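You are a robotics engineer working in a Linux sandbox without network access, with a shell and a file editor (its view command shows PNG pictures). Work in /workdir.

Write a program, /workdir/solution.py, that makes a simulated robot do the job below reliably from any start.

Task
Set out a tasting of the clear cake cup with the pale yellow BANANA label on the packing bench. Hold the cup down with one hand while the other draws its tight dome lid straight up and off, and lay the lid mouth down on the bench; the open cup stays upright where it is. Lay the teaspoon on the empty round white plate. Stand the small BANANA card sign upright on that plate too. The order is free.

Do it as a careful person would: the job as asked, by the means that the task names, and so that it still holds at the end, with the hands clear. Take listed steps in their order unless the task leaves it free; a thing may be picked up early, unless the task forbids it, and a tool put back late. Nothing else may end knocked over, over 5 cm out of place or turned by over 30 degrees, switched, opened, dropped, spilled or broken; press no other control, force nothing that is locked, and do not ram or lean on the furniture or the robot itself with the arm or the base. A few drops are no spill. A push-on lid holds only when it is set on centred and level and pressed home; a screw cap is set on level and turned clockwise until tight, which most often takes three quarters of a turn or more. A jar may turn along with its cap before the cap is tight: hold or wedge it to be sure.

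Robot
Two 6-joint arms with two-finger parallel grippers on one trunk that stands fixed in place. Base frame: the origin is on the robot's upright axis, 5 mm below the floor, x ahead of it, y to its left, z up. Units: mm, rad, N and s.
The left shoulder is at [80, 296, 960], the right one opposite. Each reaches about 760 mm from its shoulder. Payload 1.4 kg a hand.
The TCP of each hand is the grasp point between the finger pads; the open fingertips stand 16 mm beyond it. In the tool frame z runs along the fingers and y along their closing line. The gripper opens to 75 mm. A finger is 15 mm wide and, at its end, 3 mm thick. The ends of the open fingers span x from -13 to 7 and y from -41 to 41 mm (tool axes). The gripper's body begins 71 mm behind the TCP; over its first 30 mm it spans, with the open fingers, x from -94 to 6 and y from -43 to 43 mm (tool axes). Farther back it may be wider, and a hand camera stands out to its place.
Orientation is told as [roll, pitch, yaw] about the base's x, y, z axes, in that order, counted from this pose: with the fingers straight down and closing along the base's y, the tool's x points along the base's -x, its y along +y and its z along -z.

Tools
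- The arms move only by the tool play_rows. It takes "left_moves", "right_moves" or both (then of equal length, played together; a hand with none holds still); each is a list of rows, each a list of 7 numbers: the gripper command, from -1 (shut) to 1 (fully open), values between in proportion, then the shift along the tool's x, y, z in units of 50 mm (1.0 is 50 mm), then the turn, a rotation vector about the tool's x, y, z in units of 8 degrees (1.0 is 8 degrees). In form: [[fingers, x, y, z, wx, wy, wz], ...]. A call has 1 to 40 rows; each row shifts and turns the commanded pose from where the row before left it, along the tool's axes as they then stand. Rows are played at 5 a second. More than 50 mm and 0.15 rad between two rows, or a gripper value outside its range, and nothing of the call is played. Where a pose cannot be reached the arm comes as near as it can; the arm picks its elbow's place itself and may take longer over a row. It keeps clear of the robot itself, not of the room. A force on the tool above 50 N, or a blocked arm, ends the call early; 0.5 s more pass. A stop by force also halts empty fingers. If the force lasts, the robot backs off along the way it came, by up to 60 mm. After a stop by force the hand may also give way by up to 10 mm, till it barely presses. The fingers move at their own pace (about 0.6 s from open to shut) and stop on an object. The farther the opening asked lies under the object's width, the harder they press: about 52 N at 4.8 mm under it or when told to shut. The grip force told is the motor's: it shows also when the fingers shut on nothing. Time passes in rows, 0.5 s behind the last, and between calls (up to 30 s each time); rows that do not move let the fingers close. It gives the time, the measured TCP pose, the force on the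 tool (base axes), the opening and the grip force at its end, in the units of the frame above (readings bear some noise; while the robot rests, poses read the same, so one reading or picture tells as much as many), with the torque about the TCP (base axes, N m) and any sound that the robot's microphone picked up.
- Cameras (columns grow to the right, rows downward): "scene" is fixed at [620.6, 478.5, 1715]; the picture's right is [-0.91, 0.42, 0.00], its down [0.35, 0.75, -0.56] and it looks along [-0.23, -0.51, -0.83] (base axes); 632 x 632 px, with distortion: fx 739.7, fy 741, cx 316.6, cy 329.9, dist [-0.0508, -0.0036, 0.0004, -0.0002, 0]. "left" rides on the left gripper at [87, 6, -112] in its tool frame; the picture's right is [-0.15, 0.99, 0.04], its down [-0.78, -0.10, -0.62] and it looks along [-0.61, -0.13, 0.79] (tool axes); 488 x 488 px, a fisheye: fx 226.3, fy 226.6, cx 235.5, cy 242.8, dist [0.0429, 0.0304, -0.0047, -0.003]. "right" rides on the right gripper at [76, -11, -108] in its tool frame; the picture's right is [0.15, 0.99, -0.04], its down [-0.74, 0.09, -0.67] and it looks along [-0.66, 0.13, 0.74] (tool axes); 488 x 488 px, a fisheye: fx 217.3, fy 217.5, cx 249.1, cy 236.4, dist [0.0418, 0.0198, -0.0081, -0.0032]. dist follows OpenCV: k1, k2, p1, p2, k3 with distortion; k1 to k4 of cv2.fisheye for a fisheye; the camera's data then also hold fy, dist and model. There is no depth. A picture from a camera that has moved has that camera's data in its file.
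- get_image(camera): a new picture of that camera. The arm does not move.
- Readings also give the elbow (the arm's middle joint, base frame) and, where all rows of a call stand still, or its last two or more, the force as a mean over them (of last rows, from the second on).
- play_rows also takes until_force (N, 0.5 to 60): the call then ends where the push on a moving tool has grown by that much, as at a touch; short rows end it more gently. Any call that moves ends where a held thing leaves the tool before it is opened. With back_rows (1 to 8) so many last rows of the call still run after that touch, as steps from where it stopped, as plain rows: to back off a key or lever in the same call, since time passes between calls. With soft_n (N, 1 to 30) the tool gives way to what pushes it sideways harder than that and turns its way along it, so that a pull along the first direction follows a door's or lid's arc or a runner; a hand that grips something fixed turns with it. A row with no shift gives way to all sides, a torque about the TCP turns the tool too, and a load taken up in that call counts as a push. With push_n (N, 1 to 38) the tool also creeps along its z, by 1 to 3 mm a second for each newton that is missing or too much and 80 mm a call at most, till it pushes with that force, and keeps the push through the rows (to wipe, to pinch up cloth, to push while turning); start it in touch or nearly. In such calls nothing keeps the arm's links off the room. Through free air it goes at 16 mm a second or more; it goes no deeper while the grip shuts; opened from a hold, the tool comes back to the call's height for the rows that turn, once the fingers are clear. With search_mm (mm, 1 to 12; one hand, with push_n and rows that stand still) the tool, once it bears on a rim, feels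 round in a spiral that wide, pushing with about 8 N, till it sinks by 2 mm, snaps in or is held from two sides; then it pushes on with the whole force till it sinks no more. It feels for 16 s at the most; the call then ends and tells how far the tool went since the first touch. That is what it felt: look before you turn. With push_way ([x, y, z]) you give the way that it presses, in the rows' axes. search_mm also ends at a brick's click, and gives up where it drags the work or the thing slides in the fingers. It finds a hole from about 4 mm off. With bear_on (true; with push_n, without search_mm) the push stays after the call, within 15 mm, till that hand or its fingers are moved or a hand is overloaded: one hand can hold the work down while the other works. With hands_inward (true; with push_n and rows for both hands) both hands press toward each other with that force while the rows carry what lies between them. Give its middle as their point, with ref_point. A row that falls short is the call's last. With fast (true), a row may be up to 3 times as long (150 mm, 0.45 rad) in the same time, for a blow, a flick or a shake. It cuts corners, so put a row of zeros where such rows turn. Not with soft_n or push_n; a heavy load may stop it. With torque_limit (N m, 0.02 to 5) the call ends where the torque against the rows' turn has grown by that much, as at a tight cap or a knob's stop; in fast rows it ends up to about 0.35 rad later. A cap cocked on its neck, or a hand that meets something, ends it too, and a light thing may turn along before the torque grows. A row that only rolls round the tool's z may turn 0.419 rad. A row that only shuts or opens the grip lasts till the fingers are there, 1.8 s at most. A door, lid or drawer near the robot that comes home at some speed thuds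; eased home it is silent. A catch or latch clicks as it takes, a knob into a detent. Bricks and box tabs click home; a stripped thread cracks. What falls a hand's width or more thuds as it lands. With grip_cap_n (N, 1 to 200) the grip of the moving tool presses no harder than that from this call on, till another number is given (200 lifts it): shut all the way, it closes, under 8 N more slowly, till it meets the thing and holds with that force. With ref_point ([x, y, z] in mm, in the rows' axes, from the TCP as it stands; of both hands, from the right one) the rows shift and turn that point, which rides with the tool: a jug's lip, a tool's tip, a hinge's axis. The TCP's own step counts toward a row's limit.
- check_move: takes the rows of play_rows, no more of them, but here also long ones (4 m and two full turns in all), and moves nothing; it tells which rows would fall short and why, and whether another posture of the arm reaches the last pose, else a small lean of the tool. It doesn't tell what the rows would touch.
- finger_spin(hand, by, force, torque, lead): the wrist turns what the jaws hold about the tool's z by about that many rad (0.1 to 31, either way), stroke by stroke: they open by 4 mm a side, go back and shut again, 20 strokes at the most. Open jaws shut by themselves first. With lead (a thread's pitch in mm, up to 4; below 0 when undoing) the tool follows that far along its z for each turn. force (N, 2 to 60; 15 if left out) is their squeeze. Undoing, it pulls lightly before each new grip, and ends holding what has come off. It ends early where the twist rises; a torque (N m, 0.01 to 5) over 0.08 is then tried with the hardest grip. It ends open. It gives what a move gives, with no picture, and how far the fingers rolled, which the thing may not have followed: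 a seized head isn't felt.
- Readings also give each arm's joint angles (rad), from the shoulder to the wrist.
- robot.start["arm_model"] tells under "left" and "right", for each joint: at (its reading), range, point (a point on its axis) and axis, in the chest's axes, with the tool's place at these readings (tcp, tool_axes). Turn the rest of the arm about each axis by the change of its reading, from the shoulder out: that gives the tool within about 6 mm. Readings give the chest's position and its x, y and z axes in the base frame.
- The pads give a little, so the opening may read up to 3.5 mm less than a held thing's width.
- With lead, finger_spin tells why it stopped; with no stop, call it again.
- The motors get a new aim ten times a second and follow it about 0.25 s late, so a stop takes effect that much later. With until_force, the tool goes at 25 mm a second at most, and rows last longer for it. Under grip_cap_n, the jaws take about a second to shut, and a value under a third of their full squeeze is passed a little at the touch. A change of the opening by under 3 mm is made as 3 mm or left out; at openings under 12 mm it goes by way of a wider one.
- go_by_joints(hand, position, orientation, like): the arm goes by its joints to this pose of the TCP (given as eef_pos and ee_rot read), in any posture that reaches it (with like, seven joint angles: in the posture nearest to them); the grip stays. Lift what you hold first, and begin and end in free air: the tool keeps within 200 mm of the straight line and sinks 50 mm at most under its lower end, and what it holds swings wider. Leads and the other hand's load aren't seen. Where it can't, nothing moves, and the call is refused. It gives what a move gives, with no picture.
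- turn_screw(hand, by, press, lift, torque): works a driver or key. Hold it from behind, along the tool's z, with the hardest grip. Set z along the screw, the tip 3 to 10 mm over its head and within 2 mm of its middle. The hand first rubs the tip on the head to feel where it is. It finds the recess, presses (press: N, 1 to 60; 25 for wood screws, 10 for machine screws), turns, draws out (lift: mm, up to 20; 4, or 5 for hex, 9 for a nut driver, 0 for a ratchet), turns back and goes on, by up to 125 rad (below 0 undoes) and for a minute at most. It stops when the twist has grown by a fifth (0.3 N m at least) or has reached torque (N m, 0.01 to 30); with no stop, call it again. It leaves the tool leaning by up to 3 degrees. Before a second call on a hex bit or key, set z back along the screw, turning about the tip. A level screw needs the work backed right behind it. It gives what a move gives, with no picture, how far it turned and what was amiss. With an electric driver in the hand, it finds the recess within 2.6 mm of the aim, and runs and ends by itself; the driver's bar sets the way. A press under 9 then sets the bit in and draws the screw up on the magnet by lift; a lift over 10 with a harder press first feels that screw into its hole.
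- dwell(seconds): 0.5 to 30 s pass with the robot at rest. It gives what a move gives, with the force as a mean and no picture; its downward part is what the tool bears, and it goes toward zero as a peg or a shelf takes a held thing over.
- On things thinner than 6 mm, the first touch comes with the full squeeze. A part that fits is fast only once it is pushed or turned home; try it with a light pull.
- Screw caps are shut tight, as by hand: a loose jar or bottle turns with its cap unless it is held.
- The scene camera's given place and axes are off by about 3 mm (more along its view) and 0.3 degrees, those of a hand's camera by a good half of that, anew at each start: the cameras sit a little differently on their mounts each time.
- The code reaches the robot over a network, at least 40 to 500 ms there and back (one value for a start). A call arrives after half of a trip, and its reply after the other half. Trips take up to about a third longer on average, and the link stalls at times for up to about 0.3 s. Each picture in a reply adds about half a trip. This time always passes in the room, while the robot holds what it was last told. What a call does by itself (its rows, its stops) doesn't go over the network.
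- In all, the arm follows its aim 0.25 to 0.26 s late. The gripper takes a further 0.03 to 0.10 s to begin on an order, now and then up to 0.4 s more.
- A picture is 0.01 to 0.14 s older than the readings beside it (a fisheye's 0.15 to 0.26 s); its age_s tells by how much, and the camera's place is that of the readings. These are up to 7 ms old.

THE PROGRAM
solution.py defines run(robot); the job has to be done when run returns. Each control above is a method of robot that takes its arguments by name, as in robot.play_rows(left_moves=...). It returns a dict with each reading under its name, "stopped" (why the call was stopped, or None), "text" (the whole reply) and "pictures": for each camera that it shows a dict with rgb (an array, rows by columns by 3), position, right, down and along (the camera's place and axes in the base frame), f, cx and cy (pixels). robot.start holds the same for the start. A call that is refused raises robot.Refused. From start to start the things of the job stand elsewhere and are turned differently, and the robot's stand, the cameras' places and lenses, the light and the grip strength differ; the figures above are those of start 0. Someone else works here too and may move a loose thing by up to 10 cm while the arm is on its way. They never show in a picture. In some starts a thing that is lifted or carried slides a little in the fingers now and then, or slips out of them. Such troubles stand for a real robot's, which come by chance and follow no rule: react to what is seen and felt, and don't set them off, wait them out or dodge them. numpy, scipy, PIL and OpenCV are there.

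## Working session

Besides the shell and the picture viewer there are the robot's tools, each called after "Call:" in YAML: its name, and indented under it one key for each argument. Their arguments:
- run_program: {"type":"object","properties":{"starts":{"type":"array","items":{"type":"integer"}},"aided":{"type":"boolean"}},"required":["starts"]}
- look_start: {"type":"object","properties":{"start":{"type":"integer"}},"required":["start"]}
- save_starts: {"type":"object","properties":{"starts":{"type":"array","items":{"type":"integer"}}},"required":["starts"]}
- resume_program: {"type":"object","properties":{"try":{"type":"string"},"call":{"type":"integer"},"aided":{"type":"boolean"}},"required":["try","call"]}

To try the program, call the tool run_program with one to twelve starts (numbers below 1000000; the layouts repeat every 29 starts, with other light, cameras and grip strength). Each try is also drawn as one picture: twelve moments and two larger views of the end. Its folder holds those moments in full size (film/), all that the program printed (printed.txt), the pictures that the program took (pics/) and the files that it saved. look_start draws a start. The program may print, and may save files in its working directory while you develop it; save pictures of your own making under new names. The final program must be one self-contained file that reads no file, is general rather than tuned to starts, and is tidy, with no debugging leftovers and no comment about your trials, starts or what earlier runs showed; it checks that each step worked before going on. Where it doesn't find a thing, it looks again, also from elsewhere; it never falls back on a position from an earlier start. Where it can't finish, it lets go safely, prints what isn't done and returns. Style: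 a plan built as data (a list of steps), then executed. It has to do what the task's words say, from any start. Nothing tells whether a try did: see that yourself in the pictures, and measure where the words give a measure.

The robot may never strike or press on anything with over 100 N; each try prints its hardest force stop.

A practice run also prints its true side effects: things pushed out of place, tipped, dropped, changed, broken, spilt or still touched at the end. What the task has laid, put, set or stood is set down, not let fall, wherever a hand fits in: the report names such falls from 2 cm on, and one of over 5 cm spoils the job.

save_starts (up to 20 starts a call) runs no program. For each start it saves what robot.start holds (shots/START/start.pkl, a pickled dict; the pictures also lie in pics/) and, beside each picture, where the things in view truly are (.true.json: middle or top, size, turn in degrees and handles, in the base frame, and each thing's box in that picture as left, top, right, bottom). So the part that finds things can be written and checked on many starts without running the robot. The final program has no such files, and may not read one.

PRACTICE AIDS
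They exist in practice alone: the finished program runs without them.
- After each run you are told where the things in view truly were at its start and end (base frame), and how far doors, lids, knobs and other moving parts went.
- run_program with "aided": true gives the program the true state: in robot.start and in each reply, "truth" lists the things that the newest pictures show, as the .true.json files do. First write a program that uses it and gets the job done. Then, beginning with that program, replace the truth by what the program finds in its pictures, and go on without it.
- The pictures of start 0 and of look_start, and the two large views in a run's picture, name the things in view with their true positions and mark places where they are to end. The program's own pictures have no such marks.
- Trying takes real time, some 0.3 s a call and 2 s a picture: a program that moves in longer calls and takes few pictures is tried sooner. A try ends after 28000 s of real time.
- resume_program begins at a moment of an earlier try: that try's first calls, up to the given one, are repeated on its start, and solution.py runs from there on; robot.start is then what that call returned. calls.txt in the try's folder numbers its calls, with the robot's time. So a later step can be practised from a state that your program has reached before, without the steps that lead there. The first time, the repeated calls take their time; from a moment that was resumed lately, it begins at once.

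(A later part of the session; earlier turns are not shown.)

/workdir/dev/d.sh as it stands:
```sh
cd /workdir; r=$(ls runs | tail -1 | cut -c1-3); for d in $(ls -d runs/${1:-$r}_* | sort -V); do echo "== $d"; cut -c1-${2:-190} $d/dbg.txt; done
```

Call:
run_program:
  starts: [7,8,10,15,18,21]
  aided: true

```text
start 7: the program ran to its end; ended at 62 s after 49 calls; force stops 0; side effects: the hand isn't clear of cup banana/cap; picture: runs/016_start7/film.png
truly, at the start (base frame, mm): banana cake cup middle [511.0, 146.0, 938.0], turned -79.0 degrees; teaspoon middle [409.0, 35.0, 917.0], turned 135.0 degrees; side plate middle [460.0, -155.0, 920.0], turned 89.0 degrees; banana sign middle [514.0, -306.0, 935.0], turned -132.0 degrees; banana dome lid middle [511.0, 146.0, 984.0], turned -79.0 degrees; small banana cake middle [511.0, 146.0, 944.0], turned -51.0 degrees; carrot dome lid middle [595.0, -594.0, 984.0], turned -57.0 degrees; small carrot cake middle [595.0, -594.0, 944.0], turned -130.0 degrees; carrot cake cup middle [595.0, -594.0, 938.0], turned -57.0 degrees
truly, at the end (base frame, mm): banana cake cup middle [532.0, 124.0, 938.0], turned -80.0 degrees; teaspoon middle [409.0, 35.0, 917.0], turned 135.0 degrees; side plate middle [460.0, -155.0, 920.0], turned 89.0 degrees; banana sign middle [514.0, -306.0, 935.0], turned -132.0 degrees; small banana cake middle [532.0, 125.0, 944.0], turned -51.0 degrees; banana dome lid middle [532.0, 124.0, 984.0], turned -80.0 degrees; microwave door middle [768.0, 214.0, 1051.0], turned to 0.0 degrees (shut 0.0, open 100.0); glass of glaze middle [668.0, -82.0, 952.0], turned 67.0 degrees; microwave timer dial middle [738.0, -15.0, 1007.0], turned to 0.0 degrees (shut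 0.0, open 300.0); microwave power dial middle [738.0, -15.0, 1104.0], turned to 180.0 degrees (shut 0.0, open 180.0); cream jug middle [648.0, -198.0, 960.0], turned -138.0 degrees; microwave turntable middle [934.0, 204.0, 958.0], turned to 0.0 degrees (shut 0.0, open 90.0)
truly, parts that move: microwave door turns from 0 (shut) to 100 (open) degrees: 0 at the start, 0 to 0 on the way, 0 at the end; microwave timer dial turns from 0 (shut) to 300 (open) degrees: 0 at the start, 0 to 0 on the way, 0 at the end; microwave power dial turns from 0 (shut) to 180 (open) degrees: 180 at the start, 180 to 180 on the way, 180 at the end; microwave turntable turns from 0 (shut) to 90 (open) degrees: 0 at the start, 0 to 0 on the way, 0 at the end; left bench cupboard door turns from 0 (shut) to 108 (open) degrees: 0 at the start, 0 to 0 on the way, 0 at the end

start 8: the program ran to its end; ended at 35 s after 26 calls; force stops 0; side effects: cup banana is still touched; picture: runs/016_start8/film.png
truly, at the start (base frame, mm): banana cake cup middle [532.0, 207.0, 936.0], turned -109.0 degrees; teaspoon middle [402.0, 137.0, 915.0], turned 81.0 degrees; side plate middle [433.0, -55.0, 918.0], turned 9.0 degrees; banana sign middle [465.0, -252.0, 933.0], turned 133.0 degrees; small banana cake middle [532.0, 207.0, 942.0], turned -81.0 degrees; banana dome lid middle [532.0, 207.0, 982.0], turned -109.0 degrees; right bench cupboard door middle [390.0, -414.0, 518.0], turned to 0.0 degrees (shut 0.0, open 108.0); bud pot middle [706.0, -319.0, 934.0], turned 90.0 degrees; spare silk sunflower middle [709.0, -318.0, 958.0], turned 90.0 degrees; left bench cupboard door middle [393.0, 152.0, 518.0], turned to 0.0 degrees (shut 0.0, open 108.0); cream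 jug middle [678.0, -148.0, 958.0], turned 145.0 degrees; carrot cake cup middle [671.0, -523.0, 936.0], turned -39.0 degrees; small carrot cake middle [671.0, -523.0, 942.0], turned -112.0 degrees; carrot dome lid middle [671.0, -523.0, 982.0], turned -39.0 degrees
truly, at the end (base frame, mm): banana cake cup middle [532.0, 200.0, 936.0], turned -109.0 degrees; teaspoon middle [402.0, 137.0, 915.0], turned 81.0 degrees; side plate middle [433.0, -55.0, 918.0], turned 9.0 degrees; banana sign middle [465.0, -252.0, 933.0], turned 133.0 degrees; small banana cake middle [532.0, 200.0, 942.0], turned -82.0 degrees; banana dome lid middle [531.0, 200.0, 982.0], turned -109.0 degrees; microwave door middle [792.0, 272.0, 1049.0], turned to 0.0 degrees (shut 0.0, open 100.0); glass of glaze middle [668.0, -20.0, 950.0], turned 83.0 degrees; microwave timer dial middle [764.0, 43.0, 1005.0], turned to 0.0 degrees (shut 0.0, open 300.0); microwave power dial middle [764.0, 43.0, 1102.0], turned to 180.0 degrees (shut 0.0, open 180.0); spare silk sunflower middle [709.0, -318.0, 958.0], turned 90.0 degrees; carrot dome lid middle [671.0, -523.0, 982.0], turned -39.0 degrees; bud pot middle [706.0, -319.0, 934.0], turned 90.0 degrees; cream jug middle [678.0, -148.0, 958.0], turned 145.0 degrees; small carrot cake middle [671.0, -523.0, 942.0], turned -112.0 degrees; carrot cake cup middle [671.0, -523.0, 936.0], turned -39.0 degrees
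truly, parts that move: right bench cupboard door turns from 0 (shut) to 108 (open) degrees: 0 at the start, 0 to 0 on the way, 0 at the end; left bench cupboard door turns from 0 (shut) to 108 (open) degrees: 0 at the start, 0 to 0 on the way, 0 at the end; microwave door turns from 0 (shut) to 100 (open) degrees: 0 at the start, 0 to 0 on the way, 0 at the end; microwave timer dial turns from 0 (shut) to 300 (open) degrees: 0 at the start, 0 to 0 on the way, 0 at the end; microwave power dial turns from 0 (shut) to 180 (open) degrees: 180 at the start, 180 to 180 on the way, 180 at the end

start 10: the program ran to its end; ended at 79 s after 54 calls; force stops 0; side effects: cup banana/cap is still touched; picture: runs/016_start10/film.png
truly, at the start (base frame, mm): banana cake cup middle [530.0, 148.0, 929.0], turned -81.0 degrees; teaspoon middle [442.0, 79.0, 908.0], turned 84.0 degrees; side plate middle [515.0, -150.0, 911.0], turned -45.0 degrees; banana sign middle [538.0, -318.0, 926.0], turned -108.0 degrees; small banana cake middle [530.0, 148.0, 935.0], turned -53.0 degrees; banana dome lid middle [530.0, 148.0, 976.0], turned -81.0 degrees; cream jug middle [700.0, -248.0, 951.0], turned 178.0 degrees; right bench cupboard door middle [433.0, -496.0, 511.0], turned to 0.0 degrees (shut 0.0, open 108.0)
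truly, at the end (base frame, mm): banana cake cup middle [540.0, 147.0, 931.0], turned -82.0 degrees; teaspoon middle [442.0, 79.0, 908.0], turned 84.0 degrees; side plate middle [515.0, -150.0, 911.0], turned -45.0 degrees; banana sign middle [538.0, -318.0, 926.0], turned -108.0 degrees; small banana cake middle [540.0, 147.0, 937.0], turned -54.0 degrees; banana dome lid middle [542.0, 147.0, 978.0], turned -82.0 degrees; glass of glaze middle [704.0, -47.0, 943.0], turned 79.0 degrees; microwave door middle [811.0, 204.0, 1042.0], turned to 0.0 degrees (shut 0.0, open 100.0); microwave timer dial middle [791.0, -26.0, 998.0], turned to 0.0 degrees (shut 0.0, open 300.0); microwave power dial middle [791.0, -26.0, 1095.0], turned to 180.0 degrees (shut 0.0, open 180.0); left bench cupboard door middle [416.0, 70.0, 511.0], turned to 0.0 degrees (shut 0.0, open 108.0); cream jug middle [700.0, -248.0, 951.0], turned 178.0 degrees
truly, parts that move: right bench cupboard door turns from 0 (shut) to 108 (open) degrees: 0 at the start, 0 to 0 on the way, 0 at the end; microwave door turns from 0 (shut) to 100 (open) degrees: 0 at the start, 0 to 0 on the way, 0 at the end; microwave timer dial turns from 0 (shut) to 300 (open) degrees: 0 at the start, 0 to 0 on the way, 0 at the end; microwave power dial turns from 0 (shut) to 180 (open) degrees: 180 at the start, 180 to 180 on the way, 180 at the end; left bench cupboard door turns from 0 (shut) to 108 (open) degrees: 0 at the start, 0 to 0 on the way, 0 at the end

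start 15: the program ran to its end; ended at 66 s after 65 calls; force stops 0; side effects: the hand isn't clear of cup banana/cap; picture: runs/016_start15/film.png
truly, at the start (base frame, mm): banana cake cup middle [560.0, 266.0, 938.0], turned -67.0 degrees; teaspoon middle [619.0, 184.0, 917.0], turned 7.0 degrees; side plate middle [548.0, -105.0, 920.0], turned 100.0 degrees; banana sign middle [449.0, -288.0, 934.0], turned -49.0 degrees; small banana cake middle [560.0, 266.0, 944.0], turned -39.0 degrees; banana dome lid middle [560.0, 266.0, 985.0], turned -67.0 degrees; left bench cupboard door middle [430.0, 193.0, 520.0], turned to 0.0 degrees (shut 0.0, open 108.0); right bench cupboard door middle [464.0, -373.0, 520.0], turned to 0.0 degrees (shut 0.0, open 108.0)
truly, at the end (base frame, mm): banana cake cup middle [574.0, 250.0, 938.0], turned -70.0 degrees; teaspoon middle [619.0, 184.0, 917.0], turned 7.0 degrees; side plate middle [548.0, -105.0, 920.0], turned 100.0 degrees; banana sign middle [449.0, -288.0, 934.0], turned -49.0 degrees; small banana cake middle [573.0, 251.0, 944.0], turned -44.0 degrees; banana dome lid middle [574.0, 250.0, 985.0], turned -70.0 degrees; glass of glaze middle [734.0, 97.0, 952.0], turned 111.0 degrees; microwave door middle [821.0, 339.0, 1051.0], turned to 0.0 degrees (shut 0.0, open 100.0); microwave timer dial middle [808.0, 108.0, 1007.0], turned to 0.0 degrees (shut 0.0, open 300.0); microwave power dial middle [808.0, 108.0, 1104.0], turned to 180.0 degrees (shut 0.0, open 180.0); cream jug middle [746.0, -99.0, 960.0], turned 153.0 degrees; left bench cupboard door middle [430.0, 193.0, 520.0], turned to 0.0 degrees (shut 0.0, open 108.0); microwave turntable middle [987.0, 340.0, 958.0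], turned to 0.0 degrees (shut 0.0, open 90.0)
truly, parts that move: left bench cupboard door turns from 0 (shut) to 108 (open) degrees: 0 at the start, 0 to 0 on the way, 0 at the end; right bench cupboard door turns from 0 (shut) to 108 (open) degrees: 0 at the start, 0 to 0 on the way, 0 at the end; microwave door turns from 0 (shut) to 100 (open) degrees: 0 at the start, 0 to 0 on the way, 0 at the end; microwave timer dial turns from 0 (shut) to 300 (open) degrees: 0 at the start, 0 to 0 on the way, 0 at the end; microwave power dial turns from 0 (shut) to 180 (open) degrees: 180 at the start, 180 to 180 on the way, 180 at the end; microwave turntable turns from 0 (shut) to 90 (open) degrees: 0 at the start, 0 to 0 on the way, 0 at the end

start 18: the program ran to its end; ended at 65 s after 54 calls; force stops 0; side effects: the hand isn't clear of cup banana/cap; picture: runs/016_start18/film.png
truly, at the start (base frame, mm): banana cake cup middle [567.0, 274.0, 937.0], turned -103.0 degrees; teaspoon middle [525.0, 103.0, 916.0], turned -50.0 degrees; side plate middle [530.0, -65.0, 919.0], turned 76.0 degrees; banana sign middle [555.0, -336.0, 933.0], turned -175.0 degrees; small banana cake middle [567.0, 274.0, 943.0], turned -75.0 degrees; banana dome lid middle [567.0, 274.0, 984.0], turned -103.0 degrees; right bench cupboard door middle [437.0, -391.0, 519.0], turned to 0.0 degrees (shut 0.0, open 108.0); left bench cupboard door middle [440.0, 176.0, 519.0], turned to 0.0 degrees (shut 0.0, open 108.0)
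truly, at the end (base frame, mm): banana cake cup middle [583.0, 256.0, 937.0], turned -100.0 degrees; teaspoon middle [525.0, 103.0, 916.0], turned -50.0 degrees; side plate middle [530.0, -65.0, 919.0], turned 76.0 degrees; banana sign middle [555.0, -336.0, 933.0], turned -175.0 degrees; small banana cake middle [584.0, 257.0, 943.0], turned -77.0 degrees; banana dome lid middle [583.0, 256.0, 984.0], turned -100.0 degrees; glass of glaze middle [715.0, 50.0, 951.0], turned 48.0 degrees; microwave door middle [839.0, 296.0, 1050.0], turned to 0.0 degrees (shut 0.0, open 100.0); microwave timer dial middle [811.0, 67.0, 1006.0], turned to 0.0 degrees (shut 0.0, open 300.0); microwave power dial middle [811.0, 67.0, 1103.0], turned to 180.0 degrees (shut 0.0, open 180.0); cream jug middle [759.0, -88.0, 959.0], turned 174.0 degrees
truly, parts that move: right bench cupboard door turns from 0 (shut) to 108 (open) degrees: 0 at the start, 0 to 0 on the way, 0 at the end; left bench cupboard door turns from 0 (shut) to 108 (open) degrees: 0 at the start, 0 to 0 on the way, 0 at the end; microwave door turns from 0 (shut) to 100 (open) degrees: 0 at the start, 0 to 0 on the way, 0 at the end; microwave timer dial turns from 0 (shut) to 300 (open) degrees: 0 at the start, 0 to 0 on the way, 0 at the end; microwave power dial turns from 0 (shut) to 180 (open) degrees: 180 at the start, 180 to 180 on the way, 180 at the end

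start 21: the program ran to its end; ended at 40 s after 32 calls; force stops 0; side effects: none; picture: runs/016_start21/film.png
truly, at the start (base frame, mm): banana cake cup middle [526.0, 153.0, 936.0], turned -84.0 degrees; teaspoon middle [449.0, 46.0, 915.0], turned -19.0 degrees; side plate middle [506.0, -169.0, 918.0], turned -86.0 degrees; banana sign middle [524.0, -355.0, 934.0], turned 58.0 degrees; small banana cake middle [526.0, 153.0, 942.0], turned -56.0 degrees; banana dome lid middle [526.0, 153.0, 983.0], turned -84.0 degrees; cream jug middle [669.0, -212.0, 958.0], turned -125.0 degrees; right bench cupboard door middle [394.0, -472.0, 518.0], turned to 0.0 degrees (shut 0.0, open 108.0); bud pot middle [712.0, -381.0, 934.0], turned 89.0 degrees; spare silk sunflower middle [715.0, -380.0, 959.0], turned 89.0 degrees; left bench cupboard door middle [405.0, 95.0, 518.0], turned to 0.0 degrees (shut 0.0, open 108.0)
truly, at the end (base frame, mm): banana cake cup middle [526.0, 119.0, 936.0], turned -74.0 degrees; teaspoon middle [449.0, 46.0, 915.0], turned -19.0 degrees; side plate middle [506.0, -169.0, 918.0], turned -86.0 degrees; banana sign middle [524.0, -355.0, 934.0], turned 58.0 degrees; small banana cake middle [526.0, 119.0, 942.0], turned -45.0 degrees; banana dome lid middle [526.0, 119.0, 983.0], turned -74.0 degrees; microwave door middle [807.0, 209.0, 1049.0], turned to 0.0 degrees (shut 0.0, open 100.0); glass of glaze middle [706.0, -42.0, 950.0], turned 130.0 degrees; microwave timer dial middle [775.0, -20.0, 1005.0], turned to 0.0 degrees (shut 0.0, open 300.0); microwave power dial middle [775.0, -20.0, 1102.0], turned to 180.0 degrees (shut 0.0, open 180.0); cream jug middle [669.0, -212.0, 958.0], turned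 -125.0 degrees; spare silk sunflower middle [715.0, -380.0, 959.0], turned 89.0 degrees; bud pot middle [712.0, -381.0, 934.0], turned 89.0 degrees; carrot dome lid middle [694.0, -548.0, 983.0], turned -131.0 degrees; small carrot cake middle [694.0, -548.0, 942.0], turned 156.0 degrees; carrot cake cup middle [694.0, -548.0, 936.0], turned -131.0 degrees
truly, parts that move: right bench cupboard door turns from 0 (shut) to 108 (open) degrees: 0 at the start, 0 to 0 on the way, 0 at the end; left bench cupboard door turns from 0 (shut) to 108 (open) degrees: 0 at the start, 0 to 0 on the way, 0 at the end; microwave door turns from 0 (shut) to 100 (open) degrees: 0 at the start, 0 to 0 on the way, 0 at the end; microwave timer dial turns from 0 (shut) to 300 (open) degrees: 0 at the start, 0 to 0 on the way, 0 at the end; microwave power dial turns from 0 (shut) to 180 (open) degrees: 180 at the start, 180 to 180 on the way, 180 at the end
```

```bash
/workdir/dev/d.sh
```

```text
== runs/016_start7
at az 91 tip [-28.3   0.   34.1] dn 46 cup [511.0, 146.0, 938.0] y-79.0 t0
 w 0.0 46.1
 w 0.0 45.9 cup [518.0, 123.0, 938.0] y-81.0 t0
 w 0.0 46.3 az 154 tip [-17.3  -1.8  38.8] dn 45 cup [518.0, 123.0, 938.0] y-81.0 t0
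at az -179 tip [-47.4   0.4  57.9] dn 1 cup [522.0, 123.0, 938.0] y-80.0 t0
 w 0.0 0.0 46.1
 w 0.0 0.0 45.7
pull 0.0 [0. 0. 0.] 0.0 0.0 cup [532.0, 124.0, 938.0] y-80.0 t0 | lid [532.0, 124.0, 984.0] y-80.0 t0
  [(0.0, 45, 0.0, 0), (0.0, 46, 0.0, 0)]
== runs/016_start8
at az 127 tip [-30.7   1.5  37.1] dn 48 cup [531.0, 206.0, 936.0] y-109.0 t0
 w 66.8 3.3
   ! 26 stopped in row 1 (left hand): the held thing left the tool; the commanded pose is now the measured one [('stopped in row 1 (left hand)', 'the held thing left the tool; the commanded 
SETBACK a move was stopped: stopped in row 1 (left hand): the held thing left the tool; the commanded pose is now the measured one
== runs/016_start10
at az 88 tip [-29.7   0.6  33.9] dn 47 cup [529.0, 147.0, 929.0] y-81.0 t0
 w 69.9 4.3
 w 67.0 9.6 cup [528.0, 145.0, 929.0] y-84.0 t0
 w 67.0 9.4 az 92 tip [-31.2   1.8  33.4] dn 46 cup [528.0, 145.0, 929.0] y-84.0 t0
at az -180 tip [-49.3  -1.1  57.1] dn 2 cup [536.0, 147.0, 930.0] y-83.0 t1
 w 9.4 66.8 10.1
 w 8.4 66.8 9.6
   ! 54 stopped in row 1 (left hand): the held thing left the tool; the commanded pose is now the measured one [('stopped in row 1 (left hand)', 'the held thing left the tool; the commanded 
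SETBACK a move was stopped: stopped in row 1 (left hand): the held thing left the tool; the commanded pose is now the measured one
== runs/016_start15
at az 90 tip [-28.3   0.3  33.9] dn 46 cup [560.0, 266.0, 938.0] y-67.0 t0
 w 0.0 44.1
 w 0.0 44.5 cup [566.0, 247.0, 938.0] y-70.0 t0
 w 0.0 44.1 az 95 tip [-47.2   2.5  32.4] dn 46 cup [566.0, 247.0, 938.0] y-70.0 t0
at az -180 tip [-46.    0.5  58.3] dn 1 cup [567.0, 248.0, 938.0] y-70.0 t0
 w 0.0 0.0 45.0
 w 0.0 0.0 44.5
pull 0.0 [0. 0. 0.] 0.0 0.0 cup [574.0, 250.0, 938.0] y-70.0 t0 | lid [574.0, 250.0, 985.0] y-70.0 t0
  [(0.0, 44, 0.0, 0), (0.0, 44, 0.0, 0)]
== runs/016_start18
at az 127 tip [-29.6   1.2  37.6] dn 47 cup [568.0, 274.0, 937.0] y-103.0 t0
 w 0.0 43.3
 w 0.0 43.6 cup [574.0, 254.0, 937.0] y-104.0 t0
 w 0.0 43.1 az -37 tip [-20.6 -10.5  40.9] dn 43 cup [574.0, 254.0, 937.0] y-104.0 t0
at az -144 tip [-45.7   1.4  56.7] dn 2 cup [574.0, 254.0, 937.0] y-104.0 t0
 w 0.0 0.0 43.1
 w 0.0 0.0 43.9
pull 0.0 [-0.1  0.   0. ] 0.0 0.0 cup [583.0, 256.0, 937.0] y-100.0 t0 | lid [583.0, 256.0, 984.0] y-100.0 t0
  [(0.0, 44, 0.0, 0), (0.0, 44, 0.0, 0)]
== runs/016_start21
at az 90 tip [-29.4  -1.5  34.8] dn 46 cup [526.0, 153.0, 936.0] y-84.0 t0
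 w 63.2 3.5
   ! 32 stopped in row 1 (left hand): the held thing left the tool; the commanded pose is now the measured one [('stopped in row 1 (left hand)', 'the held thing left the tool; the commanded 
SETBACK a move was stopped: stopped in row 1 (left hand): the held thing left the tool; the commanded pose is now the measured one
```

```bash
cd /workdir && ls && wc -l src/* && cat src/00_head* src/10_geometry*
```

```text
__pycache__
dev
pics
runs
shots
solution.py
src
start0
    8 src/00_head.py
  189 src/10_geometry.py
   78 src/20_camera.py
  118 src/30_fit.py
  147 src/35_shapes.py
   92 src/40_find.py
  127 src/50_arms.py
   56 src/60_bench.py
   66 src/70_transfer.py
   54 src/75_handle.py
  173 src/80_lid.py
 1108 total
"""Set out a tasting: spoon onto the plate, lid off the banana cake cup, sign onto the plate."""
from collections import namedtuple
from dataclasses import dataclass
from typing import Callable

import cv2
import numpy as np
from scipy.spatial.transform import Rotation


# ---------------------------------------------------------------- geometry

UP = np.array([0.0, 0.0, 1.0])


def norm(v):
    return np.linalg.norm(v, axis=-1)


def unit(v):
    return np.asarray(v, float) / (norm(v)[..., None] + 1e-12)


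def heading(degrees):
    a = np.radians(degrees)
    return np.stack([np.cos(a), np.sin(a), np.zeros_like(a)], -1)


def azimuth(v):
    return np.degrees(np.arctan2(v[..., 1], v[..., 0]))


def wrap(degrees):
    return (degrees + 180) % 360 - 180


def turn(axis, degrees):
    """Rotation matrices about the axis 'x', 'y' or 'z'."""
    a = np.radians(degrees)
    i, j, k = {'x': (0, 1, 2), 'y': (1, 2, 0), 'z': (2, 0, 1)}[axis]
    m = np.zeros(np.shape(a) + (3, 3))
    m[..., i, i] = 1
    m[..., j, j] = m[..., k, k] = np.cos(a)
    m[..., k, j] = np.sin(a)
    m[..., j, k] = -np.sin(a)
    return m


def from_rotvec(v):
    return Rotation.from_rotvec(v).as_matrix()


def to_rotvec(m):
    return Rotation.from_matrix(m).as_rotvec()


def vector(x, y, z):
    return np.stack(np.broadcast_arrays(x, y, z), -1).astype(float)


def combinations(*values):
    return [g.ravel() for g in np.meshgrid(*values, indexing='ij')]


class Pose:
    """A rigid placement, or an array of them: position p and axes R (in columns)."""

    def __init__(self, p=(0, 0, 0), R=np.eye(3)):
        shape = np.broadcast_shapes(np.shape(p)[:-1], np.shape(R)[:-2])
        self.p = np.broadcast_to(p, shape + (3,)).astype(float)
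        self.R = np.broadcast_to(R, shape + (3, 3)).astype(float)

    def __matmul__(self, other):
        return Pose(self.p + (self.R @ other.p[..., None])[..., 0], self.R @ other.R)

    def __getitem__(self, index):
        return Pose(self.p[index], self.R[index])

    def inverse(self):
        back = np.swapaxes(self.R, -1, -2)
        return Pose(-(back @ self.p[..., None])[..., 0], back)

    def place(self, points):
        """Points given in this pose's axes, told in the outer frame."""
        if np.ndim(points) == 1:
            return self.p + self.R @ np.asarray(points, float)
        return self.p[..., None, :] + points @ np.swapaxes(self.R, -1, -2)

    def shifted(self, v):
        return Pose(self.p + v, self.R)

    def raised(self, mm):
        return self.shifted(UP * mm)

    def toward(self, other, share):
        swing = to_rotvec(self.R.T @ other.R)
        return Pose(self.p + share * (other.p - self.p), self.R @ from_rotvec(share * swing))

    def gap(self, other):
        """Distance (mm) and angle (degrees) to another pose."""
        return norm(other.p - self.p), np.degrees(norm(to_rotvec(self.R.T @ other.R)))

    @property
    def yaw(self):
        return azimuth(self.R[..., 0])

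    @property
    def tilt(self):
        return np.degrees(np.arccos(np.clip(self.R[..., 2, 2], -1, 1)))


def upright(p, yaw=0.0):
    return Pose(p, turn('z', yaw))


# ---------------------------------------------------------------- the arms' kinematics

SHOULDER = {'left': np.array([60.0, 300.0, 960.0]), 'right': np.array([60.0, -300.0, 960.0])}
SHOULDER_OUT, UPPER_ARM, FOREARM, WRIST_LINK = 20.0, 264.0, 252.2, 73.9
FOREARM_KINK = 13.76
WRIST_TO_TCP = np.array([44.0, 0.0, 166.3])
LEVEL_AHEAD = np.array([[0.0, 0.0, 1.0], [0.0, 1.0, 0.0], [-1.0, 0.0, 0.0]])
# Joints, in degrees and alike for both arms: swing, shoulder, elbow bend, wrist pitch, yaw, roll.
JOINT_MIN = np.array([-120.0, -60.0, 8.0, -87.0, -86.0, -117.0])
JOINT_MAX = np.array([120.0, 117.0, 155.0, 87.0, 86.0, 117.0])
JOINT_STIFFNESS = np.array([80.0, 80.0, 80.0, 12.0, 12.0, 12.0]) * 1e3  # N mm / rad


def pointing(toward, down, roll=0.0):
    """Tool axes with the fingers toward an azimuth and below level; roll 0 has the camera underneath."""
    return turn('z', toward) @ turn('y', down) @ turn('x', roll) @ LEVEL_AHEAD


def tool_pose(side, joints):
    swing, shoulder, bend, pitch, yaw, roll = np.moveaxis(np.asarray(joints, float), -1, 0)
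    slopes = shoulder - 90, shoulder - 90 + bend, shoulder - 90 + bend + FOREARM_KINK + pitch
    links = list(zip((UPPER_ARM, FOREARM, WRIST_LINK), np.radians(slopes)))
    out = SHOULDER_OUT + sum(length * np.cos(a) for length, a in links)
    drop = sum(length * np.sin(a) for length, a in links)
    axes = turn('y', slopes[2]) @ turn('z', yaw) @ turn('x', roll) @ LEVEL_AHEAD
    return upright(SHOULDER[side], swing) @ Pose(vector(out, 0, -drop), axes) @ Pose(WRIST_TO_TCP)


def joints_for(side, pose):
    """Joint angles for tool poses; beyond the arm's length the elbow's bend comes out negative."""
    wrist = pose.p - pose.R @ WRIST_TO_TCP - SHOULDER[side]
    swing = azimuth(wrist)
    m = turn('z', -swing) @ pose.R @ LEVEL_AHEAD.T
    slope = np.arctan2(-m[..., 2, 0], m[..., 0, 0])
    yaw = np.arcsin(np.clip(m[..., 1, 0], -1, 1))
    roll = np.arctan2(-m[..., 1, 2], m[..., 1, 1])
    out = norm(wrist[..., :2]) - SHOULDER_OUT - WRIST_LINK * np.cos(slope)
    rise = wrist[..., 2] + WRIST_LINK * np.sin(slope)
    span = np.hypot(out, rise)
    bend = np.arccos(np.clip((span ** 2 - UPPER_ARM ** 2 - FOREARM ** 2) / (2 * UPPER_ARM * FOREARM), -1, 1))
    upper = -np.arctan2(rise, out) - np.arctan2(FOREARM * np.sin(bend), UPPER_ARM + FOREARM * np.cos(bend))
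    upper, bend, slope, yaw, roll = np.degrees([upper, bend, slope, yaw, roll])
    beyond = np.maximum(span - UPPER_ARM - FOREARM, 0)
    return np.stack([swing, upper + 90, bend - beyond, slope - upper - bend - FOREARM_KINK, yaw, roll], -1)


def slack(side, pose):
    """Degrees to spare at the tightest joint; negative where the pose is out of reach."""
    joints = joints_for(side, pose)
    return np.minimum(joints - JOINT_MIN, JOINT_MAX - joints).min(-1)


def within_limits(joints):
    straight = max(JOINT_MIN[2] - max(joints[2], 0), 0)
    return np.clip(joints - straight * np.array([0, 0.5, 0, 0.5, 0, 0]), JOINT_MIN, JOINT_MAX)


def jacobian(side, joints):
    """The TCP's shift (mm) and turn (rad) for a radian of each joint, in columns."""
    here, nudged = tool_pose(side, joints), tool_pose(side, joints + np.degrees(1e-4) * np.eye(6))
    return np.c_[nudged.p - here.p, to_rotvec(nudged.R @ here.R.T)].T / 1e-4


def deflection(side, joints, force, moment):
    """How far (degrees) the soft joints must be commanded past their place to exert this at the TCP."""
    return np.degrees(np.r_[force, moment] @ jacobian(side, joints) / JOINT_STIFFNESS)


def hand_parts(opening):
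    """Points on the two fingers, the gripper's body, the wrist and the camera, in tool axes."""
    sections = (16, -13, 3), (-2, -25, 11), (-20, -42, 19), (-38, -85, 27), (-55, -88, 28)
    finger = np.array([(x, opening / 2 + y, z) for z, back, thickness in sections
                       for x in np.linspace(back, 7, 2 + (7 - back) // 25) for y in (0, thickness)])
    body = vector(*combinations((-94, -44, 6), (-43, 0, 43), (-71, -101)))
    around, back = combinations(np.arange(0, 360, 45), (-135, -175))
    wrist = vector(-44, 0, back) + 33 * heading(around)
    camera = vector(*combinations((70, 98), (-20, 20), (-126, -102)))
    return [finger, finger * (1, -1, 1), body, wrist, camera]


def hand_points(opening):
    return np.concatenate(hand_parts(opening))
```

```bash
cd /workdir && cat src/50_arms* src/60_bench* src/80_lid*
```

```text
# ---------------------------------------------------------------- moving the arms

FULL_OPENING = 75.0
FULL_SQUEEZE = 200.0
ROWS_PER_CALL = 40
NO_LOAD = np.zeros((0, 3))


class Setback(Exception):
    """A step did not go as it should."""


class Body:
    """The robot with its newest readings."""

    def __init__(self, robot):
        self.robot = robot
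        self.readings = robot.start
        self.left, self.right = self.arms = Arm(self, 'left'), Arm(self, 'right')

    def play(self, paths, **options):
        """Plays equally long lists of commanded poses, one for each arm that moves."""
        moves = {f'{arm.side}_moves': arm.rows(path) for arm, path in paths.items()}
        try:
            self.readings = self.robot.play_rows(**moves, **options)
        except self.robot.Refused as refusal:
            raise Setback(f'a move was refused: {refusal}') from refusal
        stopped = self.readings['stopped']
        for arm, path in paths.items():
            fell_short = any(key.startswith(f'{arm.side} hand out of reach') for key in self.readings)
            arm.command = arm.pose if stopped or fell_short else path[-1]
        if stopped:
            raise Setback(f'a move was stopped: {stopped}')

    def view(self, camera):
        return View(self.robot.get_image(camera=camera)['pictures'][camera])


class Arm:
    def __init__(self, body, side):
        self.body, self.side = body, side
        self.command = self.pose
        self.opening = self.width
        self.load = NO_LOAD

    def reading(self, name):
        return self.body.readings[f'{self.side}_{name}']

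    @property
    def pose(self):
        axes = Rotation.from_euler('xyz', self.reading('ee_rot')).as_matrix() @ np.diag([-1, 1, -1])
        return Pose(self.reading('eef_pos'), axes)

    @property
    def width(self):
        return self.reading('width')

    def view(self):
        view = self.body.view(self.side)
        for part in hand_parts(self.width)[:3]:
            view.hide(self.pose.place(part))
        return view

    def rows(self, path):
        fingers = float(np.clip(2 * self.opening / FULL_OPENING - 1, -1, 1))
        steps = [before.inverse() @ after for before, after in zip([self.command] + path, path)]
        return [[fingers, *(step.p / 50).tolist(), *(np.degrees(to_rotvec(step.R)) / 8).tolist()] for step in steps]

    def follow(self, way, pace):
        """Moves the commanded pose through the given ones, by at most `pace` mm a row."""
        way = [self.command] + way
        gaps = np.array([a.gap(b) for a, b in zip(way, way[1:])])
        marks = np.r_[0, np.cumsum(np.maximum(gaps[:, 0] / pace, gaps[:, 1] / min(7.5, pace / 2)) + 1e-6)]
        stops = np.interp(np.linspace(0, marks[-1], int(np.ceil(marks[-1])) + 1)[1:], marks, np.arange(len(way)))
        legs = np.minimum(stops.astype(int), len(way) - 2)
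        path = [way[leg].toward(way[leg + 1], stop - leg) for leg, stop in zip(legs, stops)]
        for first in range(0, len(path), ROWS_PER_CALL):
            self.body.play({self: path[first:first + ROWS_PER_CALL]})

    def glide(self, target, pace=10.0):
        """Goes straight to a pose, allowing for the lag that the joints have now."""
        aim = Pose(self.command.p + target.p - self.pose.p, target.R @ self.pose.R.T @ self.command.R)
        self.follow([tool_pose(self.side, within_limits(joints_for(self.side, aim)))], pace)

    def reach(self, target, within=1.5, pace=10.0, nudges=8):
        """Goes to a pose and nudges the sticking joints till the readings show it there (mm and degrees)."""
        if max(self.pose.gap(target)) > 8:
            self.glide(target, pace)
        per_degree = np.radians([1, 1, 1, *np.degrees([1, 1, 1])])[:, None]
        for _ in range(nudges):
            if max(self.pose.gap(target)) < within:
                break
            joints = within_limits(joints_for(self.side, self.command))
            slopes = jacobian(self.side, joints) * per_degree
            miss = np.r_[target.p - self.pose.p, np.degrees(to_rotvec(target.R @ self.pose.R.T))]
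            nudge = np.linalg.solve(slopes.T @ slopes + 0.25 * np.eye(6), slopes.T @ miss)
            self.follow([tool_pose(self.side, within_limits(joints + 0.85 * nudge))], pace)

    def travel(self, target, floor, pace=35.0):
        """Swings to a pose by the joints, raised at the shoulder so that hand and load pass above `floor(points)`."""
        ends = [within_limits(joints_for(self.side, pose)) for pose in (self.command, target)]
        joints = np.linspace(*ends, 25)
        lifts = np.arange(40.0)[:, None] * np.array([0, -1, 0, 0, 0, 0])
        points = tool_pose(self.side, joints[:, None] + lifts).place(np.r_[hand_points(self.width), self.load])
        needed = np.argmax(np.all(points[..., 2] >= floor(points), -1), 1)
        arch = np.minimum(np.maximum.accumulate(needed), np.maximum.accumulate(needed[::-1])[::-1])
        joints = joints + lifts[arch]
        joints = np.r_[np.linspace(ends[0], joints[0], 6), joints, np.linspace(joints[-1], ends[1], 6)]
        self.follow([tool_pose(self.side, q) for q in joints], pace)

    def touch_down(self, target):
        """Lowers the hand toward a pose, and a little beyond if need be, till it stops sinking."""
        heights = [self.pose.p[2]]
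        while len(heights) < 18 and heights[-1] > target.p[2] - 25:
            drift = np.clip(0.4 * (target.p - self.pose.p), -1, 1)
            self.follow([self.command.shifted((drift[0], drift[1], -3.5))], 3.5)
            heights.append(self.pose.p[2])
            slack_taken_up = heights[0] - heights[-1] > 4 or len(heights) > 7
            if slack_taken_up and len(heights) > 2 and heights[-3] - heights[-1] < 2:
                return heights
        return heights

    def grip(self, opening, squeeze=FULL_SQUEEZE):
        self.opening = opening
        self.body.play({self: [self.command] * 2}, grip_cap_n=squeeze)


# ---------------------------------------------------------------- what is known of the bench

MAP_CORNER, MAP_SHAPE, CELL = np.array([200.0, -750.0]), (110, 225), 6.0
CLUTTER_HEIGHT = 110.0


def map_cells(points):
    cells = np.clip(((points[..., :2] - MAP_CORNER) / CELL).round(), 0, np.array(MAP_SHAPE) - 1).astype(np.int32)
    return cells[..., 0], cells[..., 1]


def footprint(points):
    hull = cv2.convexHull(np.stack(map_cells(points)[::-1], -1))
    return cv2.fillConvexPoly(np.zeros(MAP_SHAPE, np.float32), hull, 1)


class Bench:
    """The height of the top, the poses of the things of the job, and maps of what is bare and what is cluttered."""

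    def __init__(self):
        self.level = None
        self.poses = {}
        self.bare = np.zeros(MAP_SHAPE, np.float32)
        self.cluttered = np.zeros(MAP_SHAPE, np.float32)

    @property
    def places(self):
        x, y = np.indices(MAP_SHAPE) * CELL + MAP_CORNER[:, None, None]
        return vector(x, y, self.level)

    def skyline(self, margin, ignored=()):
        """A function that tells the height of whatever stands within `margin` of points, over the top."""
        heights = CLUTTER_HEIGHT * self.cluttered
        for thing, pose in self.poses.items():
            if thing not in ignored:
                solid = pose.place(thing.solid)
                heights = np.maximum(heights, footprint(solid) * (solid[:, 2].max() - self.level))
        heights = cv2.dilate(heights, disc(margin / CELL))
        return lambda points: heights[map_cells(points)]

    def high_road(self, points):
        return self.level + CLUTTER_HEIGHT

    def low_road(self, points):
        return self.level + 25 + self.skyline(25)(points)

    def crowding(self, points, ignored=()):
        """A cost for each set of points that grows as they come near other things."""
        cost = 0
        for margin, weight in ((0, 80), (12, 40), (24, 15), (36, 5)):
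            heights = self.skyline(margin, ignored)(points)
            depth = np.where(heights > 0, self.level + heights + margin / 2 - points[..., 2], 0)
            cost = cost + weight * ramp(depth.max(-1), 0, 10)
        return cost


# ---------------------------------------------------------------- opening the cup

FACET = 36  # the cup's wall and the lid's flange have ten flats, one of them under the label
LID_SKIRT = 54.8
LID_DROOP = 12.0
Opening = namedtuple('Opening', 'cost cup holder hold puller pinch')


def pinch_at(puller, height, down):
    """The hand at the near edge of a lid, one finger under its flange and one on it."""
    return Pose((-64, 0, height), pointing(0, down, 90 if puller.side == 'left' else -90)) @ Pose((3, 0, 0))


def way_of(pose):
    return unit(pose.R[..., 2] * (1, 1, 0))


def backed(pose, back, up=0.0):
    return pose.shifted(UP * up - way_of(pose) * back)


def pinch_options(bench, arm, cups):
    """Ways to pinch the flange, in the cup's axes, and what each costs with the cup at each of these poses."""
    flat, off = combinations(np.arange(0, 360, FACET), (-12, -6, 0, 6, 12))
    pinches = upright((0, 0, 0), flat + off) @ pinch_at(arm, FLANGE_HEIGHT, 1)
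    poses = cups[:, None] @ pinches
    return pinches, np.abs(off) + strain(arm, poses) + 0.5 * bench.crowding(poses.place(hand_points(20)), [CUP])


def hold_options(bench, arm, cups):
    """Ways to grip the wall across one corner, which hold only if they meet it squarely, and their costs."""
    corner, down, lean = combinations(np.arange(FACET / 2, 360, FACET), (42, 46, 50, 55), (-10, -5, 0, 5, 10))
    holds = upright((0, 0, 0), corner) @ Pose((-25.5, 0, 35), turn('x', lean) @ pointing(0, down, 180)) @ Pose((-7, 0, -16))
    spare = np.min([slack(arm.side, cups[:, None] @ upright((0, 0, 0), error) @ holds) for error in (-5, 5)], 0)
    costs = 3 * np.maximum(10 - spare, 0) + 1.5 * np.abs(lean) + 0.5 * np.abs(down - 46)
    costs += np.where(holds.place(hand_points(FULL_OPENING))[..., 2].min(1) > 2, 0, np.inf)
    return holds, costs + 0.5 * bench.crowding((cups[:, None] @ holds).place(hand_points(FULL_OPENING)), [CUP])


def plan_opening(holder, puller, bench):
    """How to hold and pinch the cup, and the pose near its own at which both hands can do so with ease."""
    cup, options = bench.poses[CUP], []
    slides = [np.zeros(3)] + [mm * heading(way) for mm in (20, 40, 60, 90, 130) for way in (150, 180, 210, 240, 270)]
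    turns = np.arange(-18, 19, 3)
    for slide in slides:
        sliding = slide.any() * (12 + norm(slide) / 2 + bench.crowding(cup.shifted(slide).place(CUP.solid), [CUP]))
        if options and sliding > min(option.cost for option in options):
            continue
        cups = upright(cup.p + slide, cup.yaw + turns)
        holds, hold_costs = hold_options(bench, holder, cups)
        pinches, pinch_costs = pinch_options(bench, puller, cups)
        pinch_costs += np.minimum(0.5 * strain(puller, cup @ pinches), 25)
        apart = wrap(azimuth(way_of(pinches)) - azimuth(way_of(holds))[:, None])
        costs = hold_costs[:, :, None] + pinch_costs[:, None] + np.abs(turns)[:, None, None] / 2
        costs += sliding + np.where(apart >= 80, np.abs(apart - 90), np.inf)
        k, i, j = np.unravel_index(np.argmin(costs), costs.shape)
        options.append(Opening(costs[k, i, j], cups[k], holder, holds[i], puller, pinches[j]))
    return min(options, key=lambda option: option.cost)


def spot_for_lid(puller, bench):
    """A bare place near the cup, turned the way that the hand should come."""
    room = cv2.distanceTransform(bench.bare.astype(np.uint8), cv2.DIST_L2, 5) * CELL
    places, room = bench.places[::2, ::2], room[::2, ::2]
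    roomy = room > 0.5 * LID_RADIUS
    places, room = places[roomy], room[roomy]
    costs = np.maximum(LID_RADIUS + 35 - room, 0) ** 2 / 8 + norm(places - bench.poses[CUP].p) / 6
    costs += bench.crowding(places[:, None] + lathe((LID_RADIUS, 0), (LID_RADIUS / 2, 0))[::4])
    spots = upright(places[:, None], azimuth(places - SHOULDER[puller.side])[:, None] + np.arange(-45, 46, 15))
    costs = costs[:, None] + sum(strain(puller, spots @ pinch_at(puller, height, down)) for height, down in ((46, 10), (25, 35)))
    reached = np.isfinite(costs)
    if not reached.any():
        raise Setback('there is no bare place for the lid within reach')
    spots = spots[reached]
    return spots[np.argmin(costs[reached] + bench.crowding((spots @ pinch_at(puller, 20, 20)).place(hand_points(20))))]


def pinch_flange(bench, arm, pinch):
    """Returns the cup's pose as this hand sees it."""
    cup = bench.poses[CUP]
    arm.opening = 22
    arm.travel(cup @ backed(pinch, 45, 35), bench.high_road)
    cup = close_in(arm, CUP, cup, [backed(pinch, 45, 35), backed(pinch, 22, 3), backed(pinch, 10)])
    arm.reach(cup @ pinch, within=1.2, nudges=5)
    arm.view()
    for squeeze in (5, FULL_SQUEEZE):
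        arm.grip(0, squeeze)
    return cup


def shift_cup(bench, arm, target):
    """Slides and turns the cup, which this hand grips, over the top."""
    cup = bench.poses[CUP]
    if max(cup.gap(target)) > 2:
        arm.glide(target @ cup.inverse() @ arm.pose, pace=4)
    bench.poses[CUP] = target


def withdraw(bench, arm, opening):
    """Lets go of the cup, backs away level and returns to the lookout."""
    arm.grip(opening)
    arm.glide(backed(arm.pose, 22, 2), pace=6)
    arm.glide(backed(arm.pose, 20, 35))
    arm.travel(lookout(arm.side), bench.high_road)


def fetch_cup(body, bench, target):
    """Has the arm that finds it easier take the cup by the flange and slide it to a pose."""
    cup = bench.poses[CUP]
    ends = Pose(np.array([cup.p, target.p]), np.array([cup.R, target.R]))
    options = [(arm, *pinch_options(bench, arm, ends)) for arm in body.arms]
    arm, pinches, costs = min(options, key=lambda option: option[2].sum(0).min())
    if np.isinf(costs.sum(0).min()):
        raise Setback('the cup is out of reach')
    pinch_flange(bench, arm, pinches[np.argmin(costs.sum(0))])
    shift_cup(bench, arm, target)
    withdraw(bench, arm, 24)


def hold_wall(bench, arm, hold):
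    cup = bench.poses[CUP]
    arm.opening = FULL_OPENING
    arm.travel(cup @ backed(hold, 50, 35), bench.high_road)
    cup = close_in(arm, CUP, cup, [backed(hold, 50, 35), backed(hold, 25, 5)])
    for _ in range(3):
        cup = close_in(arm, CUP, cup, [backed(hold, 12), backed(hold, 5)], within=1.5)
        arm.reach(cup @ hold, within=1.2, nudges=3)
        arm.view()
        for squeeze in (4, 30, FULL_SQUEEZE):
            arm.grip(0, squeeze)
            say('  w', arm.width)
        if arm.width > 62:
            return
        arm.grip(FULL_OPENING)
    raise Setback('the fingers find no hold on the cup')


def draw_lid(body, plan):
    """Presses the cup down and draws the flange up ever harder, each wrist bracing against the other's leverage."""
    holder, puller = plan.holder, plan.puller
    at_rest = {arm: joints_for(arm.side, arm.command) for arm in body.arms}
    for pull in np.arange(0, 28, 1.5):
        leverage = min(45 * pull, 600)
        loads = {holder: (-UP * (12 + 0.8 * pull), np.cross(way_of(puller.pose), UP) * leverage),
                 puller: (UP * pull, np.cross(UP, way_of(holder.pose)) * leverage)}
        aims = {arm: tool_pose(arm.side, within_limits(joints + deflection(arm.side, joints, *loads[arm])))
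                for arm, joints in at_rest.items()}
        body.play({arm: [arm.command.toward(aim, share) for share in (1 / 3, 2 / 3, 1)] for arm, aim in aims.items()})
        if body.readings.get('heard') or holder.width < 55 or puller.width < 3:
            break
    holder.follow([tool_pose(holder.side, at_rest[holder])], 12)
    return pull


def lay_lid(bench, arm, spot):
    arm.load = (pinch_at(arm, FLANGE_HEIGHT, -LID_DROOP)).inverse().place(FLANGE[::6])
    arm.travel(spot @ pinch_at(arm, 70, 10), lambda points: bench.low_road(points) - 15, pace=15)
    arm.reach(spot @ pinch_at(arm, 62, 10), within=3)
    arm.reach(spot @ pinch_at(arm, 43, 10), within=3)
    arm.view()
    arm.grip(15)
    arm.view()
    arm.load = NO_LOAD
    arm.glide(spot @ pinch_at(arm, 28, 22), pace=4)
    arm.view()
    say('  touch', np.diff(arm.touch_down(spot @ pinch_at(arm, 17, 22))))
    arm.view()
    arm.glide(spot @ backed(pinch_at(arm, 24, 35), 4), pace=6)
    arm.view()
    arm.follow([backed(arm.command, 25, 5), backed(arm.command, 45, 70)], 8)
    arm.view()
```

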